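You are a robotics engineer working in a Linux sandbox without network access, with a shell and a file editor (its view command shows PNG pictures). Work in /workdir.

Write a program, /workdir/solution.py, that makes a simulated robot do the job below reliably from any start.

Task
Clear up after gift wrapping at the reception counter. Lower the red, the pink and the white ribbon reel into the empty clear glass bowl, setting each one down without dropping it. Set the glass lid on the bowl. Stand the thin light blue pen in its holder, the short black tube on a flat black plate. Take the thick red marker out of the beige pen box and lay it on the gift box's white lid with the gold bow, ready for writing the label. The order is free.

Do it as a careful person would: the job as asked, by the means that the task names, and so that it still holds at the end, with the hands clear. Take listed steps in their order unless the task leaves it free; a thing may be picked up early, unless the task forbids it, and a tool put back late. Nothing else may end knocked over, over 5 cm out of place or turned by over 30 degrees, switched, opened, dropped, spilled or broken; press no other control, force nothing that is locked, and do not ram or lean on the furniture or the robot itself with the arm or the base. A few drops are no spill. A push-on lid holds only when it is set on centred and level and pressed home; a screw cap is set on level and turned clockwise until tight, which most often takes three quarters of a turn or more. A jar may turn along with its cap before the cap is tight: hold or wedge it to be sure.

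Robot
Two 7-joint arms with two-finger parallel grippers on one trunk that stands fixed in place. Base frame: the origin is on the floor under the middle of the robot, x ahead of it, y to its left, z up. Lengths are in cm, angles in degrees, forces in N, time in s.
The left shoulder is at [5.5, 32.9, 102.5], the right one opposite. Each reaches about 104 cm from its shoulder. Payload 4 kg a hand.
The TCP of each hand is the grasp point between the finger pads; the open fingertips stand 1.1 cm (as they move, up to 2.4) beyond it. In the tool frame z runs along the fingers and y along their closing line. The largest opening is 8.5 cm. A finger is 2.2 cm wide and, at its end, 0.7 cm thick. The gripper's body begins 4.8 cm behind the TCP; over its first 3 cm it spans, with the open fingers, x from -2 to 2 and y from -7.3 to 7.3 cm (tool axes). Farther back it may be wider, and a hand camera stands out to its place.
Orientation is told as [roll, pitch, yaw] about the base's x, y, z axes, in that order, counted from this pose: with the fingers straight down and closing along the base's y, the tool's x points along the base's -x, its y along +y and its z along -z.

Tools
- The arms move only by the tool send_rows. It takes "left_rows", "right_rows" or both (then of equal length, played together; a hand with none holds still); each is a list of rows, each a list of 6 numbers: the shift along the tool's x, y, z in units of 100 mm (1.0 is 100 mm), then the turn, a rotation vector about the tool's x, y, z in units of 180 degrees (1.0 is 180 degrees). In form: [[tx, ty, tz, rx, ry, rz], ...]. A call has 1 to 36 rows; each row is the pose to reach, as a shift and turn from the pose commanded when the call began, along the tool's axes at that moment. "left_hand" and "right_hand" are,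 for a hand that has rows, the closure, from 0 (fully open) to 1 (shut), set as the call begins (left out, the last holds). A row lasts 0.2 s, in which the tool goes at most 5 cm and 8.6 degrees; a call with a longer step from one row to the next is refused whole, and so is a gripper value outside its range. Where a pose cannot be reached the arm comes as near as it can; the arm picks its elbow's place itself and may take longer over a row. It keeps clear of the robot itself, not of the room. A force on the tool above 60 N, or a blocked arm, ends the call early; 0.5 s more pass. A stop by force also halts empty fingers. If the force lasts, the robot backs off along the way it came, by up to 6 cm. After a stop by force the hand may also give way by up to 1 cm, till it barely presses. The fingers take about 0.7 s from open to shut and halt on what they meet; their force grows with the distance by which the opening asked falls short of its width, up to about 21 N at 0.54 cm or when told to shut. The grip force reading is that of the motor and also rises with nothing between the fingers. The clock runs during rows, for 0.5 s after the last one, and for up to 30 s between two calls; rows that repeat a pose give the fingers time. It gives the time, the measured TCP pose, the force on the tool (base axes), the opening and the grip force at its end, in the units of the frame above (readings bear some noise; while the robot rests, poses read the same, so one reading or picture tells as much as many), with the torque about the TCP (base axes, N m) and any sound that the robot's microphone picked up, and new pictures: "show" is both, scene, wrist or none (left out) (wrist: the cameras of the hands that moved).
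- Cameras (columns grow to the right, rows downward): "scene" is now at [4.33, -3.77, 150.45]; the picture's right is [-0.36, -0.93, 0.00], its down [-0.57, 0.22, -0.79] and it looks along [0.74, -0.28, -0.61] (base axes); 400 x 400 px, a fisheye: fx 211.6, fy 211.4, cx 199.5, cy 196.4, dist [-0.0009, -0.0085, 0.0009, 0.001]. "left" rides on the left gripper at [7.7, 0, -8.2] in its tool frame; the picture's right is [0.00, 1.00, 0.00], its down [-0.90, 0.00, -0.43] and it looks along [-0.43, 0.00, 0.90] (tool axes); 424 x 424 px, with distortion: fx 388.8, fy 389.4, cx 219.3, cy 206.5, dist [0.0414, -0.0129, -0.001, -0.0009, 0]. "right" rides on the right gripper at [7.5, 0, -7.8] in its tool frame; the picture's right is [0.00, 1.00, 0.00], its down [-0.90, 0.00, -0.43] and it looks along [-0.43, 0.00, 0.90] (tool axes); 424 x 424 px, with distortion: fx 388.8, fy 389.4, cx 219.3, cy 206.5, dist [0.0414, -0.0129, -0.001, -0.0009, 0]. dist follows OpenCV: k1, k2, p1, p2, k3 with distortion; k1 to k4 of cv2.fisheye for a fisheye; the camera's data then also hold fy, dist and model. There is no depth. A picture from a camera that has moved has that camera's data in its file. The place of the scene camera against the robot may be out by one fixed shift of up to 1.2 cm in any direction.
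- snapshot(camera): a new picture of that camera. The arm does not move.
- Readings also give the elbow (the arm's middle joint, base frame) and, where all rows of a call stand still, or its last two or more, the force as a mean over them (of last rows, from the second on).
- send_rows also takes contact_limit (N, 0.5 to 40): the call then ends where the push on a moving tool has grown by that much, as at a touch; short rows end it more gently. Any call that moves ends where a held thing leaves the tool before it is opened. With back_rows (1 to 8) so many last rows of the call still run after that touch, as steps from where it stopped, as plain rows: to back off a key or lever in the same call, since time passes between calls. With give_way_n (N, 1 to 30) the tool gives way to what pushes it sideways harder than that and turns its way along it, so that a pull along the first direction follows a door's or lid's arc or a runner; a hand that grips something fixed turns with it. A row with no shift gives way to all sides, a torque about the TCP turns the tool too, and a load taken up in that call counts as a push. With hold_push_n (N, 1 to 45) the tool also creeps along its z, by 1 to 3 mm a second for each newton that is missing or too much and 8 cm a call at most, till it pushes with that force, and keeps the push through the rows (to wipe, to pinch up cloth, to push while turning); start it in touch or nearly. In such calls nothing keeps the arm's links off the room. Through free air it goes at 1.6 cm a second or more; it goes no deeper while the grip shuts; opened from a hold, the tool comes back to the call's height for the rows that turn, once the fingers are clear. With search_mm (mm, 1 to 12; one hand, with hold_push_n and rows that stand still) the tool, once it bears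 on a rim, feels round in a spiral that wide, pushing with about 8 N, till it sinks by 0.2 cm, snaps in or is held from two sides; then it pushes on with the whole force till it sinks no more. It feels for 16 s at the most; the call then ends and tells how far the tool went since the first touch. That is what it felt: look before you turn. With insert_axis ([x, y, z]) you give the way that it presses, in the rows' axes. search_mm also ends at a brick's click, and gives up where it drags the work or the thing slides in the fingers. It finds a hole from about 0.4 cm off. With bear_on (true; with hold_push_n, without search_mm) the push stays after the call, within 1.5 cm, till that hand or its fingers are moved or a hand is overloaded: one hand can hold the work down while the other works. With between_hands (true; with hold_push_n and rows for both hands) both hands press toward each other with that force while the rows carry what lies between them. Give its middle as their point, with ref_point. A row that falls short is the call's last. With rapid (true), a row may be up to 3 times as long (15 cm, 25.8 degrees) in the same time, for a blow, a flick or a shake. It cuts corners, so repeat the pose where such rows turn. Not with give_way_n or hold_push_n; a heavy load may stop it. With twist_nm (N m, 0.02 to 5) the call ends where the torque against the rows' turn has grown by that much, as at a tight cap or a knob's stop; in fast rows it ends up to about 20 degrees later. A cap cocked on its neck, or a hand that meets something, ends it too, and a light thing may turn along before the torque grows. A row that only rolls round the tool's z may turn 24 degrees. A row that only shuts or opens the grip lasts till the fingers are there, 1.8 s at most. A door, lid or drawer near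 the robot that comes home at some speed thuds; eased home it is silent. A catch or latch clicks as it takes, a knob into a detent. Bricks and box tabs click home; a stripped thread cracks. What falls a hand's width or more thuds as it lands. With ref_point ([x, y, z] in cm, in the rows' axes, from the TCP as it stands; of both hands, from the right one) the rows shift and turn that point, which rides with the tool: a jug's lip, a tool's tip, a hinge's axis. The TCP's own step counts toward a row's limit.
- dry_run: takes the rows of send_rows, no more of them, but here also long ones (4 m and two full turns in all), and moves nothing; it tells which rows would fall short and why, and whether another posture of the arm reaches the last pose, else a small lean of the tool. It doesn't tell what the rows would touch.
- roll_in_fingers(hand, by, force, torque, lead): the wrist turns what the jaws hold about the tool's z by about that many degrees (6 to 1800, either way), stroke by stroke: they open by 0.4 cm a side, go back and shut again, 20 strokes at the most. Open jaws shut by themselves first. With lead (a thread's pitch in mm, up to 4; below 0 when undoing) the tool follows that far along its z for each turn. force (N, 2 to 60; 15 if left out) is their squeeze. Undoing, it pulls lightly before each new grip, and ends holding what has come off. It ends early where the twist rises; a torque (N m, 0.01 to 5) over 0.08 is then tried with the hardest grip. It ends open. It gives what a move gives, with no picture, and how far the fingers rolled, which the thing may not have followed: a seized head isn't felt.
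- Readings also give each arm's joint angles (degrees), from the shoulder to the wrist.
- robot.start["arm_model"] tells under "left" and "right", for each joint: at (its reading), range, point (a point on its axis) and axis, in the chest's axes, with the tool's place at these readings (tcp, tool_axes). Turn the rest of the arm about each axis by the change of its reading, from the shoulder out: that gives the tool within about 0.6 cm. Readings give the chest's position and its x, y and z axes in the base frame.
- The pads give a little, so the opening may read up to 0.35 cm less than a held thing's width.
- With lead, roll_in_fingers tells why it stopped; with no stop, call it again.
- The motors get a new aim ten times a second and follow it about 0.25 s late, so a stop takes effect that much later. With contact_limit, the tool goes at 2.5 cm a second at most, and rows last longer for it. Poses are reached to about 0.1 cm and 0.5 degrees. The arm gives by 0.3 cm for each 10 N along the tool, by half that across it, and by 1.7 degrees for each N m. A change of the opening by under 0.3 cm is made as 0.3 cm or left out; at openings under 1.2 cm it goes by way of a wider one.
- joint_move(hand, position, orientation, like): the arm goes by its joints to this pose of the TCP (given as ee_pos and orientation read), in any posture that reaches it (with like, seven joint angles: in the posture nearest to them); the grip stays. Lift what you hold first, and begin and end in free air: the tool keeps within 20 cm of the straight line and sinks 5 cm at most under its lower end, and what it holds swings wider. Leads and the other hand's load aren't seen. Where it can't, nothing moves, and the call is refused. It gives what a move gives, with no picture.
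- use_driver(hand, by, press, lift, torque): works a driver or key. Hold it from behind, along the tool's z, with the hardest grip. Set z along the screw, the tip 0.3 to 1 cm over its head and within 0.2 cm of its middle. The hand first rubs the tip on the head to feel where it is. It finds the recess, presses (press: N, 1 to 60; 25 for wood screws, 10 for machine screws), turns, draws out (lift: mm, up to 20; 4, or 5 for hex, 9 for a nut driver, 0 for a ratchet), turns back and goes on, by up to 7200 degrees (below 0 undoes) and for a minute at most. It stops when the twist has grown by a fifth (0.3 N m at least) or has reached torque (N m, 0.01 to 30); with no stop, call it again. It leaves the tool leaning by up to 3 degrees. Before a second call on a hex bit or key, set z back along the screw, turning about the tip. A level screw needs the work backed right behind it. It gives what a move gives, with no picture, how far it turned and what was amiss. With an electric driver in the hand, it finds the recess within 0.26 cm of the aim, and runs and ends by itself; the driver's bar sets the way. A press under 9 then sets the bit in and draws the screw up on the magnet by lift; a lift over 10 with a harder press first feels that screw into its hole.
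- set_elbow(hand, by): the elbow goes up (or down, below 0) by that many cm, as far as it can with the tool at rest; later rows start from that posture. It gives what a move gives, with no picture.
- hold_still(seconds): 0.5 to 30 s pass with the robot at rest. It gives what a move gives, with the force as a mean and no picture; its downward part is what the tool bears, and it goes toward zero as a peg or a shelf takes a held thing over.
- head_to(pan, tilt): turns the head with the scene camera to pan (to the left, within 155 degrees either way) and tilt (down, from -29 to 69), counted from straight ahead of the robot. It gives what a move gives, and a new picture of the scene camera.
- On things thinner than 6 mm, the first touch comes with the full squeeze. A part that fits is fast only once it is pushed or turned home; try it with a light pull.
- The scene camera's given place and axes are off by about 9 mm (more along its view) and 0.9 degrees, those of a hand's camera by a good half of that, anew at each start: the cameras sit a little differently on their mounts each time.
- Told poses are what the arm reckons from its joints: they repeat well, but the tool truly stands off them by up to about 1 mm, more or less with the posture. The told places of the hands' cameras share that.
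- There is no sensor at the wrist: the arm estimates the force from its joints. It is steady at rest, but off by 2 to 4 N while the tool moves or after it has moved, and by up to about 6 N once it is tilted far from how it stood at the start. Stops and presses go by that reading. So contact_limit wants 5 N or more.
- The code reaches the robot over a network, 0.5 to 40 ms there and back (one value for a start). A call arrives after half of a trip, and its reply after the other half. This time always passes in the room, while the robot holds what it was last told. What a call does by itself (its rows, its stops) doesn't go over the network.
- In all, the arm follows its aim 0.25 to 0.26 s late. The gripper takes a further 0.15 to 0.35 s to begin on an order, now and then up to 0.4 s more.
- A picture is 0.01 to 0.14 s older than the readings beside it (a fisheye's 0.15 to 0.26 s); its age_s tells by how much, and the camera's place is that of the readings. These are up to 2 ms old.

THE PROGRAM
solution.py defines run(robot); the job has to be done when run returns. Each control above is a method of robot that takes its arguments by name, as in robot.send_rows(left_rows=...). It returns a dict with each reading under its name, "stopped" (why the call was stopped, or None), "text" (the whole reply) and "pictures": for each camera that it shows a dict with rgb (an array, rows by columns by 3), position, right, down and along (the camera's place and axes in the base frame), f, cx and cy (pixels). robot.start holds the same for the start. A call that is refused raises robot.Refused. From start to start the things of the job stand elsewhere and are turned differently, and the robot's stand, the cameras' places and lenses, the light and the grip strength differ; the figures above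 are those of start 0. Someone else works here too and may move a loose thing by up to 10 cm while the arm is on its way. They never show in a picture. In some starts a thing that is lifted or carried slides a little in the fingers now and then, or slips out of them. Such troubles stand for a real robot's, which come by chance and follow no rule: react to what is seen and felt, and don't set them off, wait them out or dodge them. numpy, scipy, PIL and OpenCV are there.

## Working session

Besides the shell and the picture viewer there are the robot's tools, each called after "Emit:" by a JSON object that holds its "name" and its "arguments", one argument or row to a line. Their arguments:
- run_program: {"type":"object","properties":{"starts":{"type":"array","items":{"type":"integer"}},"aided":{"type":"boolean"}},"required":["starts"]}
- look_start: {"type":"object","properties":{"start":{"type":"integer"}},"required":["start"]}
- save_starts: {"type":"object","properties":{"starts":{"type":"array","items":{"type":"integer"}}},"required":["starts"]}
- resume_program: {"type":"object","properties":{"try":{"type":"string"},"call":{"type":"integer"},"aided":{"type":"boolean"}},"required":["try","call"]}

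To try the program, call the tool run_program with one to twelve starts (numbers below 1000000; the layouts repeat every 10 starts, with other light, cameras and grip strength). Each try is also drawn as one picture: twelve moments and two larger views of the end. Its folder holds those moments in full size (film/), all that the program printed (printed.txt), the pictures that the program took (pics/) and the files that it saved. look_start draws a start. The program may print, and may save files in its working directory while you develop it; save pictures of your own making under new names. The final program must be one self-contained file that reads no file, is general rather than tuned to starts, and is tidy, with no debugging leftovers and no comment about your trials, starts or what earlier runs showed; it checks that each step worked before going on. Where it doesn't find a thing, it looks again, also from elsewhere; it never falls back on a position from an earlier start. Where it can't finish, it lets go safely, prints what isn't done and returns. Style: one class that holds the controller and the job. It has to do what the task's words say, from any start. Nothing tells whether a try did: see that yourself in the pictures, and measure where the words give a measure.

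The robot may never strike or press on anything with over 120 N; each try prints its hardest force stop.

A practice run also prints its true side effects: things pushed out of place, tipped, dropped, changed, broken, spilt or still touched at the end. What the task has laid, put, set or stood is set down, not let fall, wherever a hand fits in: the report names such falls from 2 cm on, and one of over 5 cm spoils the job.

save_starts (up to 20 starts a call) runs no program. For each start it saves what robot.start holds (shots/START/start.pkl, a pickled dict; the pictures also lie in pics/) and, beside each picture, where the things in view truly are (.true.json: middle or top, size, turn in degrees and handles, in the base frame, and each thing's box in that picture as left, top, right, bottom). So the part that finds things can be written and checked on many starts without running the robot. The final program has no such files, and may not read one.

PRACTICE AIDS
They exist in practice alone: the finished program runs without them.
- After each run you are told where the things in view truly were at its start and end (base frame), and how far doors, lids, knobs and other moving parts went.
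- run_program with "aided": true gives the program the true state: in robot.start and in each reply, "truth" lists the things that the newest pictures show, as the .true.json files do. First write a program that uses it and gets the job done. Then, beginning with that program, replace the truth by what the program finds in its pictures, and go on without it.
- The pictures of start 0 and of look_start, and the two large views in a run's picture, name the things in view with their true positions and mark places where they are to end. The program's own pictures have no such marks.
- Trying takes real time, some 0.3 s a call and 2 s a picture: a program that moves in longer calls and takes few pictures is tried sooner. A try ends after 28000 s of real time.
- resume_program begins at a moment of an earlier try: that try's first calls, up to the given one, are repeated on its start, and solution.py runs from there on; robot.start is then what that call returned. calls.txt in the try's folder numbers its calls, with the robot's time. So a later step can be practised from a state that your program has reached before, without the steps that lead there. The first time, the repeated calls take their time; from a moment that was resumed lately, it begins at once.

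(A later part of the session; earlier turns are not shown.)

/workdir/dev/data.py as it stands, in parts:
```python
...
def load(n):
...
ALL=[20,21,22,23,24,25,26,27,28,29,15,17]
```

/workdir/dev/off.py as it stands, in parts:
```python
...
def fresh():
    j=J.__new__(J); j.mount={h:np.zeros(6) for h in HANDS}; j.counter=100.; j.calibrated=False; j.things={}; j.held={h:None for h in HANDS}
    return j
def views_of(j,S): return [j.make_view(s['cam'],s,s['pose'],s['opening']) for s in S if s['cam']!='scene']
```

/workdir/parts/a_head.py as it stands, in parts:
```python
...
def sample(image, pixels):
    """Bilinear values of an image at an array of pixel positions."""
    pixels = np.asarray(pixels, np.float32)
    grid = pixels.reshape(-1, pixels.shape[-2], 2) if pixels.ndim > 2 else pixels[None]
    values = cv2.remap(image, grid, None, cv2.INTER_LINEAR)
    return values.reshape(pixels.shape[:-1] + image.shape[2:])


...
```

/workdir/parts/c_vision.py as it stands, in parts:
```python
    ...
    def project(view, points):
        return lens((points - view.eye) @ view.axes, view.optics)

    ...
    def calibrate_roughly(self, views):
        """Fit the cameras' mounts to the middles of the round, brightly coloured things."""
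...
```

```bash
cd /workdir; cat dev/base.py dev/kin.py dev/ex3.py dev/off.py dev/data.py dev/t2.py dev/mont.py
```

```text
import numpy as np, cv2, pickle
from scipy.spatial.transform import Rotation as Rot
R0 = np.diag([-1., 1., -1.])
def rpy2R(o): return Rot.from_euler('xyz', o, degrees=True).as_matrix() @ R0
def R2rpy(R): return Rot.from_matrix(R @ R0).as_euler('xyz', degrees=True)
def tool(az, tilt, spin=180.):
    """fingers lean by tilt from straight down toward azimuth az; spin 180: camera on top"""
    return Rot.from_euler('z', az, degrees=True).as_matrix() @ Rot.from_euler('y', -tilt, degrees=True).as_matrix() @ R0 @ Rot.from_euler('z', spin, degrees=True).as_matrix()
class Ctl:
    def __init__(s, robot):
        s.r = robot; s.last = robot.start; s.cmd = {}; s.n = 0; s.shots = []
        for h in ('left', 'right'): s.sync(h)
    def pose(s, h): return np.array(s.last[h + '_ee_pos']), rpy2R(s.last[h + '_orientation'])
    def sync(s, h): s.cmd[h] = s.pose(h)
    def rows(s, h, p, R, step=4.0, ang=7.5):
        p0, Ra = s.cmd[h]
        d = Ra.T @ (np.array(p) - p0); w = Rot.from_matrix(Ra.T @ R).as_rotvec(degrees=True)
        n = max(1, int(np.ceil(max(np.linalg.norm(d) / step, np.linalg.norm(w) / ang))))
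        return [list(d * k / n / 10) + list(w * k / n / 180) for k in range(1, n + 1)]
    def move(s, h, p, R=None, grip=None, step=4.0, hold=0, **kw):
        if R is None: R = s.cmd[h][1]
        rows = s.rows(h, p, R, step); rows += [rows[-1]] * hold
        a = {h + '_rows': [[float(x) for x in r] for r in rows]}
        if grip is not None: a[h + '_hand'] = grip
        s.last = s.r.send_rows(**a, **kw)
        s.cmd[h] = (np.array(p, float), R)
        q, Q = s.pose(h)
        e = np.linalg.norm(q - p); ea = Rot.from_matrix(Q.T @ R).magnitude() * 57.3
        print(h, 'to', np.round(p, 1), 'err %.2f %.2f' % (e, ea), s.last['stopped'], s.last[h + '_joint angles'], s.last[h + '_wrist_force'], s.last[h+'_opening'])
        if s.last['stopped'] or e > 1 or ea > 3:
            print(s.last['text'][:400]); s.sync(h)
        return s.last
    def jm(s, h, p, R, like=None):
        kw = {} if like is None else {'like': like}
        s.last = s.r.joint_move(hand=h, position=[float(x) for x in p], orientation=[float(x) for x in R2rpy(R)], **kw)
        s.sync(h); print(h, 'jm', s.last[h + '_ee_pos'], s.last[h + '_joint angles'], s.last['time'], s.last['stopped'])
    def snap(s, cam, tag=''):
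        r = s.r.snapshot(camera=cam)
        p = dict(r['pictures'][cam]); p['tag'] = tag; p['cam'] = cam; p['truth'] = r.get('truth')
        if cam != 'scene': p['pose'] = s.pose(cam); p['opening'] = s.last[cam + '_opening']
        s.shots.append(p)
        return p
    def view(s, h, target, dist, az, tilt, spin=180., tag=''):
        R = tool(az, tilt, spin)
        along = R @ np.array([-0.43, 0, 0.903])
        cam = np.array(target) - dist * along
        s.move(h, cam - R @ np.array([7.6, 0, -8.0]), R, hold=1)
        return s.snap(h, tag)
    def save(s, name): pickle.dump(s.shots, open(name, 'wb'))
from base import *
def joints(h,p,R,psi=0):
    S=np.array([6,33 if h=='left' else -33,102.5]); W=p-31*R[:,2]; d=np.linalg.norm(W-S); u=(W-S)/d
    a=(d*d+42.1**2-31.4**2)/(2*d); r=np.sqrt(max(42.1**2-a*a,1e-3))
    up=np.array([0,0,1.])-u[2]*u; up/=np.linalg.norm(up); sd=np.cross(up,u)
    E=S+a*u+r*(np.cos(psi)*up+np.sin(psi)*sd); f=(W-E)/np.linalg.norm(W-E)
    n4=np.cross(E-S,f); n4/=np.linalg.norm(n4); n6=np.cross(f,R[:,2]); j6=np.degrees(np.arccos(f@R[:,2])); n6/=np.linalg.norm(n6)
    ang=lambda a,b,c: np.degrees(np.arctan2(np.cross(a,b)@c,a@b))
    return np.round([d,ang(n4,n6,f),j6,ang(n6,-R[:,1],R[:,2])])
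def vpose(target,dist,az,tilt,spin):
    R=tool(az,tilt,spin); cam=np.array(target)-dist*R@np.array([-.43,0,.903]); return cam-R@np.array([7.6,0,-8.]),R,cam
VIEWS={'right':[((68,-42,103),46,0,40,180),((66,-27,102),44,55,50,180),((65,-14,102),46,15,40,180),((63,-20,102),42,5,22,255),((66,-22,102),44,-45,48,180),((63,-20,102),42,20,22,105)],
'left':[((73,25,103),48,0,42,180),((66,2,102),44,-55,52,180),((67,2,102),46,-20,40,180),((62,-2,102),42,-20,25,105),((68,4,102),44,20,46,180),((62,-2,102),42,-35,25,255)]}
if __name__=='__main__':
  for h in VIEWS:
    for v in VIEWS[h]:
        p,R,cam=vpose(*v); print(h,np.round(p),np.round(cam),joints(h,p,R))
def swing_twist(R):
    z=R[:,2]; ax=np.cross([0,0,-1.],z); s=np.linalg.norm(ax); v=ax/s*np.arctan2(s,-z[2]) if s>1e-9 else np.zeros(3)
    x=Rot.from_rotvec(-v).as_matrix()@R[:,0]
    return v,np.arctan2(x[1],x[0])
def glide(c,h,p,R):
    p0,Ra=c.pose(h); v0,t0=swing_twist(Ra); v1,t1=swing_twist(R)
    n=int(max(np.linalg.norm(p-p0)/4.5,np.degrees(np.linalg.norm(v1-v0)+abs(t1-t0))/8))+1
    P=[(p0+(p-p0)*k/n,Rot.from_rotvec(v0+(v1-v0)*k/n).as_matrix()@Rot.from_euler('z',t0+(t1-t0)*k/n).as_matrix()@tool(0,0)) for k in range(1,n+1)]
    P+=P[-1:]
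    while P:
        p0,Ra=c.pose(h)
        rows=[[float(x) for x in np.r_[Ra.T@(q-p0)/10,Rot.from_matrix(Ra.T@Q).as_rotvec()/np.pi]] for q,Q in P[:21]]; P=P[21:]
        c.last=c.r.send_rows(**{h+'_rows':rows})
    q,Q=c.pose(h); print(h,'err %.2f %.2f'%(np.linalg.norm(q-p),Rot.from_matrix(Q.T@R).magnitude()*57.3),c.last[h+'_joint angles'],c.last['stopped'])
def vpose(target,dist,az,tilt,spin):
    R=tool(az,tilt,spin); cam=np.array(target)-dist*R@np.array([-.43,0,.903]); return cam-R@np.array([7.6,0,-8.]),R
VIEWS={'right':[((68,-42,103),45,0,42,180),((66,-27,102),42,50,52,180),((65,-14,102),45,15,42,180),((63,-20,102),41,5,24,255),((65,-24,102),42,-40,52,180),((62,-20,102),41,20,24,105)],
'left':[((73,25,103),46,0,44,180),((66,2,102),43,-55,52,180),((67,2,102),45,-20,42,180),((61,-2,102),41,-20,27,105),((67,4,102),42,18,50,180),((61,-2,102),41,-35,28,255)]}
def run(robot):
    c = Ctl(robot)
    c.jm('right', [42, -42, 132], tool(-10, 35), [0, 0, 0, 100, 0, 60, 0])
    c.jm('left', [42, 42, 132], tool(10, 35), [0, 0, 0, 100, 0, 60, 0])
    r=robot.head_to(pan=-4, tilt=40)
    p=dict(r['pictures']['scene']); p.update(tag='scene',cam='scene',truth=r.get('truth')); c.shots.append(p)
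    for h,y in (('right',-1),('left',1)):
        for v in VIEWS[h]:
            glide(c,h,*vpose(*v)); c.snap(h)
        glide(c,h,np.array([42,42*y,132.]),tool(10*y,35))
    c.save('sv.pkl')
import sys,glob,pickle,numpy as np,time
sys.path.insert(0,'/workdir/dev')
from data import *
from mont import mont
np.set_printoptions(precision=2,suppress=True,linewidth=220)
src=open('/workdir/parts/a_head.py').read()+'class J:\n'+''.join(open(f).read() for f in sorted(glob.glob('/workdir/parts/[b-y]*.py')) if 'b_' not in f or True).replace('class GiftWrapTidier:\n','')
exec(compile(src,'sol','exec'))
def fresh():
    j=J.__new__(J); j.mount={h:np.zeros(6) for h in HANDS}; j.counter=100.; j.calibrated=False; j.things={}; j.held={h:None for h in HANDS}
    return j
def views_of(j,S): return [j.make_view(s['cam'],s,s['pose'],s['opening']) for s in S if s['cam']!='scene']
import pickle,glob,numpy as np,json
def load(n):
    S=pickle.load(open(glob.glob(f'/workdir/runs/*_start{n}/sv.pkl')[-1],'rb'))
    T={}
    for s in S:
        for t in s['truth'] or []: T.setdefault(t['name'],{})[tuple(t.get('centre',t.get('top')))]=t
    r=json.load(open(f'/workdir/shots/{n%10}/pics/000_scene.true.json'))['things']
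    r=[np.array(t['centre']) for t in r if t['name']=='ribbon spool']
    one=lambda k:list(T[k].values())[0]
    G={'red':r[0],'pink':r[1],'white':r[2]}
    for k,nm in dict(bowl='crystal bowl',lid='crystal lid',pen='desk pen',holder='penstand',gift='gift box lid',timer='red ball timer').items():
        t=one(nm); G[k]=np.array(t.get('centre',t.get('top'))); G[k+'_yaw']=t['yaw']
    o=G['timer']-[59,-31.2,102]
    G['marker']=o+[75.5,-37.3,108.6]; G['blue']=o+[78,-34.8,108.9]; G['box']=o+[78,-39.3,106.7]; G['folder']=o+[79,40.5,110.2]
    return S,G
ALL=[20,21,22,23,24,25,26,27,28,29,15,17]
from off import *
ALLR=((68,-5),(30,62))
def survey(n):
    S,G=load(n); j=fresh(); j.quality={}; V=views_of(j,S); j.calibrate_roughly(V); T=j.things
    def put(k,p):
        if p is not None: T[k]=p
    for k in REELS: put(k,j.find_reel(V,k,ALLR))
    put('timer',j.find_timer(V)); put('pen',j.find_pen(V))
    for k in('gift box','pen box'): put(k,j.find_box(V,k,ALLR))
    put('holder',j.find_holder(V,ALLR))
    for k in('marker','blue marker'): put(k,j.find_upright_marker(V,k))
    j.calibrate(V)
    put('bowl',j.find_bowl(V,ALLR)); put('lid',j.find_lid(V,ALLR)); put('folder',j.find_box(V,'folder',ALLR))
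    return j,V,G
if __name__=='__main__':
  MT=pickle.load(open('mounts.pkl','rb'))
  for n in ALL:
    t=time.time(); j,V,G=survey(n); T=j.things
    o=[]
    for k in REELS+('pen','holder','marker','blue marker','gift box','pen box','timer','bowl','lid','folder'):
        g=G['box' if k=='pen box' else k.split()[0]]
        o.append(k[:4]+(' %d,%d'%tuple(np.round((T[k][0]-g)[:2]*10)) if k in T else ' --'))
    print(n,'%.2f'%j.counter,' '.join(o),'yaw %.0f %.0f %.0f'%(wrapped(2*(azimuth_of(T['holder'][1][:,0])-G['holder_yaw']))/2,azimuth_of(T['folder'][1][:,0]) if 'folder' in T else 99,azimuth_of(T['pen'][1][:,2])),'%.0fs'%(time.time()-t))
    if len(sys.argv)>1:
        print('    ',' '.join(k[:4]+str(np.round(np.ravel(v),2)) for k,v in j.quality.items()))
    if len(sys.argv)>2: print('   ',[np.array([m.offsets[0] for m in j.pad_edges([v for v in V if v.hand==h],4)]) for h in HANDS], j.mount['right']-MT[n]['right'])
import sys, pickle, cv2, numpy as np
def mont(imgs, out, cols=3, scale=1.5, gamma=1.0, tags=None):
    T=[]
    for i,im in enumerate(imgs):
        im=np.asarray(im)
        if gamma!=1: im=(255*(im/255.)**gamma).astype(np.uint8)
        im=cv2.resize(im,(int(424*scale),int(424*scale)),interpolation=cv2.INTER_CUBIC).copy()
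        if im.ndim==2: im=cv2.cvtColor(im,cv2.COLOR_GRAY2RGB)
        if tags: cv2.putText(im,str(tags[i]),(5,18),0,0.6,(255,255,0),1,cv2.LINE_AA)
        T.append(im)
    while len(T)%cols: T.append(np.zeros_like(T[0]))
    M=np.vstack([np.hstack(T[i:i+cols]) for i in range(0,len(T),cols)])
    cv2.imwrite(out,M[:,:,::-1])
if __name__=='__main__':
    S=pickle.load(open(sys.argv[1],'rb'))
    idx=eval(sys.argv[2]) if len(sys.argv)>2 else range(len(S))
    g=float(sys.argv[3]) if len(sys.argv)>3 else 1
    sc=float(sys.argv[4]) if len(sys.argv)>4 else 1.5
    cols=int(sys.argv[5]) if len(sys.argv)>5 else 3
    mont([S[i]['rgb'] for i in idx],'pics/m.png',cols,sc,g,[f"{i} {S[i]['tag']}" for i in idx])
```

```bash
cd /workdir; python3 dev/mont.py runs/005_start20/sv.pkl '[0,1,2,3,5,7,8,9,11]' 0.8 1.15 3; cat shots/0/pics/000_scene.true.json | head -c 3500
```

```text
{"time_s": 0.0, "things": [{"name": "ribbon spool", "centre": [54.5, -13.0, 101.3], "size": [3.6, 3.6, 2.6], "yaw": -90.0, "tilt": 0, "foot_top_z": [100.0, 102.6], "box": [163, 218, 175, 231]}, {"name": "crystal bowl", "centre": [67.0, -11.6, 103.8], "size": [17.6, 17.2, 7.5], "yaw": -90.0, "tilt": 0, "foot_top_z": [100.0, 107.5], "box": [131, 176, 181, 220]}, {"name": "ribbon spool", "centre": [56.0, -22.0, 101.3], "size": [3.6, 3.6, 2.6], "yaw": -90.0, "tilt": 0, "foot_top_z": [100.0, 102.6], "box": [189, 208, 200, 221]}, {"name": "ribbon spool", "centre": [70.9, 23.8, 101.3], "size": [3.6, 3.6, 2.6], "yaw": 5.0, "tilt": 0, "foot_top_z": [100.0, 102.6], "box": [63, 211, 73, 224]}, {"name": "crystal lid", "centre": [73.0, 9.0, 105.0], "size": [17.6, 17.6, 10.0], "yaw": -90.0, "tilt": 0, "foot_top_z": [100.0, 110.0], "handles": [[73.0, 9.0, 108.2]], "box": [82, 186, 126, 222]}, {"name": "desk pen", "centre":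 [58.0, -4.8, 100.5], "size": [1.0, 1.0, 17.5], "yaw": 0.0, "tilt": 90, "foot_top_z": [100.0, 101.0], "box": [118, 217, 166, 233]}, {"name": "penstand", "top": [73.3, -26.2, 101.2], "size": [1.0, 1.0], "yaw": -134.0}, {"name": "gift box lid", "centre": [63.5, -46.4, 105.7], "size": [17.8, 12.8, 4.6], "yaw": -85.0, "tilt": 0, "foot_top_z": [103.4, 108.0], "box": [221, 167, 272, 199]}, {"name": "ball timer top", "centre": [59.0, -31.2, 105.8], "handles": [[59.0, -31.2, 106.2]], "moves": "turns", "axis": [0.0, 0.0, -1.0], "pivot": [59.0, -31.2, 104.0], "now": 0.0, "shut_open": [0.0, 330.0], "box": [203, 186, 228, 206]}, {"name": "red ball timer", "centre": [59.0, -31.2, 102.0], "size": [8.6, 8.6, 4.0], "yaw": -90.0, "tilt": 0, "foot_top_z": [100.0, 104.0], "box": [203, 199, 227, 211]}, {"name": "magazine", "centre": [78.0, 40.5, 109.0], "size": [21.0, 28.0, 0.7], "yaw": -15.0, "tilt": 0, "foot_top_z": [108.7, 109.4], "box": [-4, 213, 44, 224]}, {"name": "appointment folder", "centre": [79.0, 40.5, 110.2], "size": [24.0, 31.0, 1.6], "yaw": -16.0, "tilt": 0, "foot_top_z": [109.4, 111.0], "box": [-8, 175, 69, 224]}, {"name": "magazine", "centre": [79.0, 42.5, 108.3], "size": [21.0, 28.0, 0.7], "yaw": -24.0, "tilt": 0, "foot_top_z": [108.0, 108.7], "box": [12, 215, 38, 222]}, {"name": "magazine", "centre": [80.0, 44.5, 107.6], "size": [21.0, 28.0, 0.7], "yaw": -15.0, "tilt": 0, "foot_top_z": [107.3, 108.0], "box": [-7, 213, 39, 225]}]}
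```

View /workdir/pics/m.png

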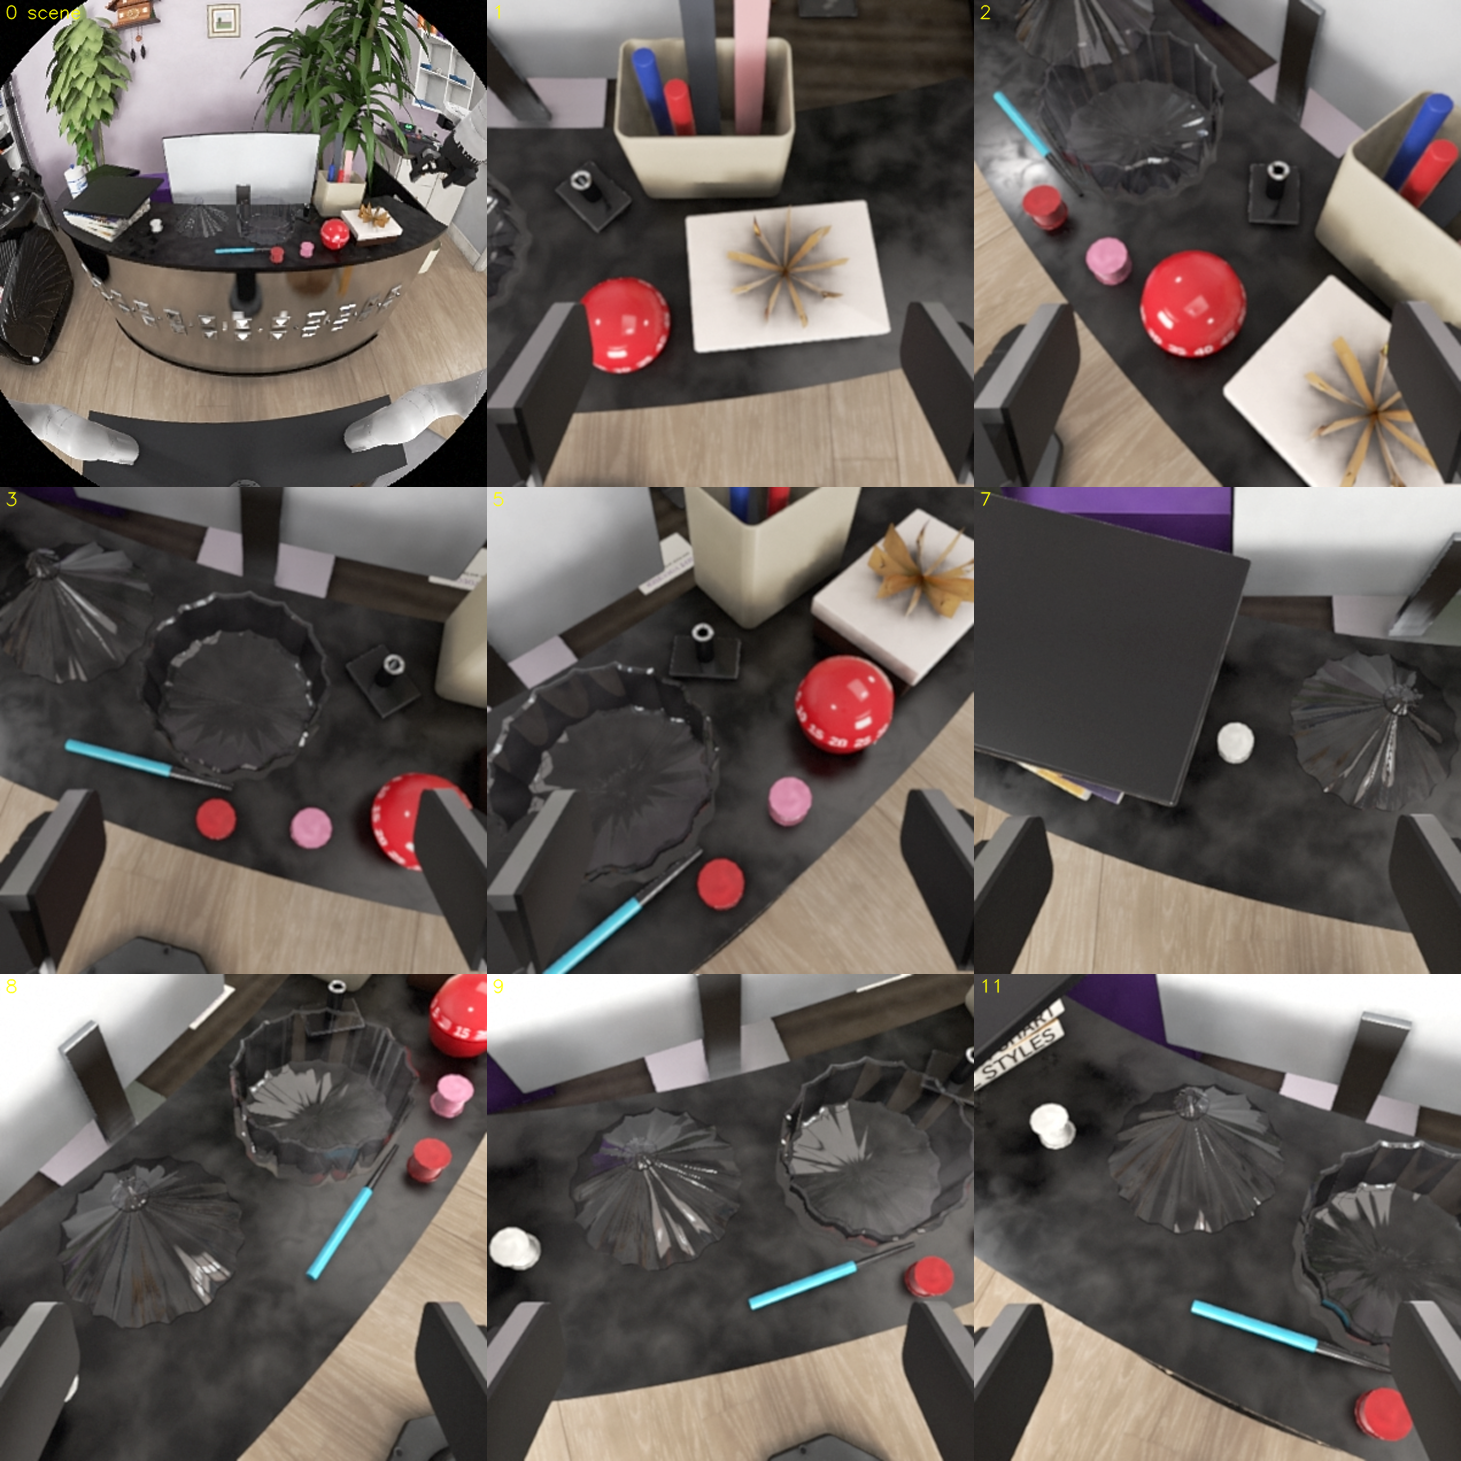

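```bash
cd /workdir/dev; cat > t3.py <<'E'
from off import *
for n in ALL:
    S,G=load(n); j=fresh(); V=views_of(j,S); j.calibrate_roughly(V)
    o=[]
    for v,p in ((V[0],G['box']+[-5,0,3]),(V[0],G['box']+[-5,0,-3]),(V[4],G['box']+[0,7.5,0]),(V[1],G['box']+[-5,3,2]),(V[0],G['gift']+[0,-7.5,-.4]),(V[0],G['box']+[3,5,4])):
        c=sample(v.rgb,j.project(v,p[None]))[0]; o.append('%3d %.2f %.2f'%(c[1],c[0]/c[1],c[2]/c[1]))
    print(n,' | '.join(o))
E
python3 t3.py; python3 - <<'E'
import pickle,json
for n in (0,3,7):
    s=pickle.load(open(f'/workdir/shots/{n}/start.pkl','rb'))
    print([k for k in s if 'chest' in k or 'head' in k], s.get('chest position'), s.get('chest_position'))
a=s['arm_model']['right']; print(json.dumps(a,default=lambda x:x.tolist())[:900])
E
cat /workdir/runs/005_start20/calls.txt | head -8; ls /workdir/runs
```

```text
20 194 1.05 0.89 |  65 1.09 0.83 | 115 1.10 0.81 | 192 1.06 0.88 | 213 1.05 0.97 |  50 0.66 2.62
21 207 1.07 0.91 | 102 1.17 0.80 | 149 1.10 0.81 | 211 1.06 0.89 | 242 1.02 0.96 |  55 0.75 2.46
22 193 1.02 0.93 |  82 1.07 0.88 | 148 1.03 0.90 | 220 1.03 0.93 | 229 1.01 1.01 |  49 0.63 2.91
23 216 1.04 0.86 |  89 1.06 0.82 | 170 1.06 0.82 | 193 1.05 0.86 | 255 1.00 1.00 |  53 0.68 2.53
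24 204 0.96 0.98 |  70 0.97 0.93 | 132 0.99 0.91 | 199 0.96 0.97 | 233 0.97 1.02 |  60 0.54 2.97
25 180 1.12 0.88 |  77 1.18 0.83 | 139 1.17 0.81 | 161 1.10 0.86 | 227 1.09 0.96 |  44 0.72 2.58
26 225 1.00 0.91 | 104 1.06 0.82 | 152 1.03 0.84 | 218 1.00 0.90 | 254 1.00 1.00 |  64 0.62 2.64
27 209 1.02 0.95 | 101 1.06 0.93 | 142 1.02 0.92 | 208 1.02 0.95 | 255 1.00 1.00 |  68 0.59 2.80
28 183 1.09 0.87 | 102 1.16 0.80 | 175 1.09 0.84 | 183 1.08 0.86 | 234 1.01 0.98 |  45 0.69 2.56
29 190 1.05 0.89 | 110 1.12 0.85 | 158 1.07 0.84 | 185 1.05 0.89 | 238 1.02 0.98 |  59 0.65 2.57
15 209 1.04 0.91 | 110 1.09 0.81 | 136 1.08 0.82 | 224 1.05 0.91 | 245 1.04 0.98 |  59 0.63 2.72
17 194 1.03 0.92 | 102 1.05 0.87 | 159 1.03 0.88 | 162 1.03 0.92 | 250 1.01 1.00 |  60 0.62 2.84
['chest position', 'chest axes', 'head pan, tilt'] [0.01, 0.01, 102.48] None
['chest position', 'chest axes', 'head pan, tilt'] [-0.0, -0.01, 102.47] None
['chest position', 'chest axes', 'head pan, tilt'] [0.01, 0.01, 102.48] None
{"at": [24.8, -5.62, 3.89, 68.09, 0.43, 117.45, 159.26], "range": [[-175.0, 175.0], [-126.0, 126.0], [-175.0, 175.0], [2.0, 145.0], [-175.0, 175.0], [-117.0, 117.0], [-175.0, 175.0]], "point": [[6.0, -33.0, -12.84], [6.23, -33.49, 0.0], [4.62, -34.93, 20.94], [2.53, -35.2, 41.88], [19.59, -28.06, 51.51], [28.37, -24.72, 56.4], [28.38, -24.7, 39.66]], "axis": [[0.0, 0.0, 1.0], [-0.4194, 0.9078, 0.0], [0.0888, 0.041, -0.9952], [-0.3571, 0.9341, 0.0066], [-0.8295, -0.3138, -0.4619], [-0.3538, 0.9353, 0.0], [-0.001, -0.0004, 1.0]], "slides": [false, false, false, false, false, false, false], "tcp": [28.4, -24.69, 25.45], "tool_axes": [[-1.0, 0.0003, -0.001], [0.0002, 1.0, 0.0004], [0.001, 0.0004, -1.0]]}
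1 8.3 s joint_move
2 16.9 s joint_move
3 18.1 s head_to
4 19.4 s send_rows
5 19.5 s snapshot
6 22.6 s send_rows
7 22.6 s snapshot
8 25.2 s send_rows
002_start1
003_start0
004_start4
005_start15
005_start17
005_start20
005_start21
005_start22
005_start23
005_start24
005_start25
005_start26
005_start27
005_start28
005_start29
```

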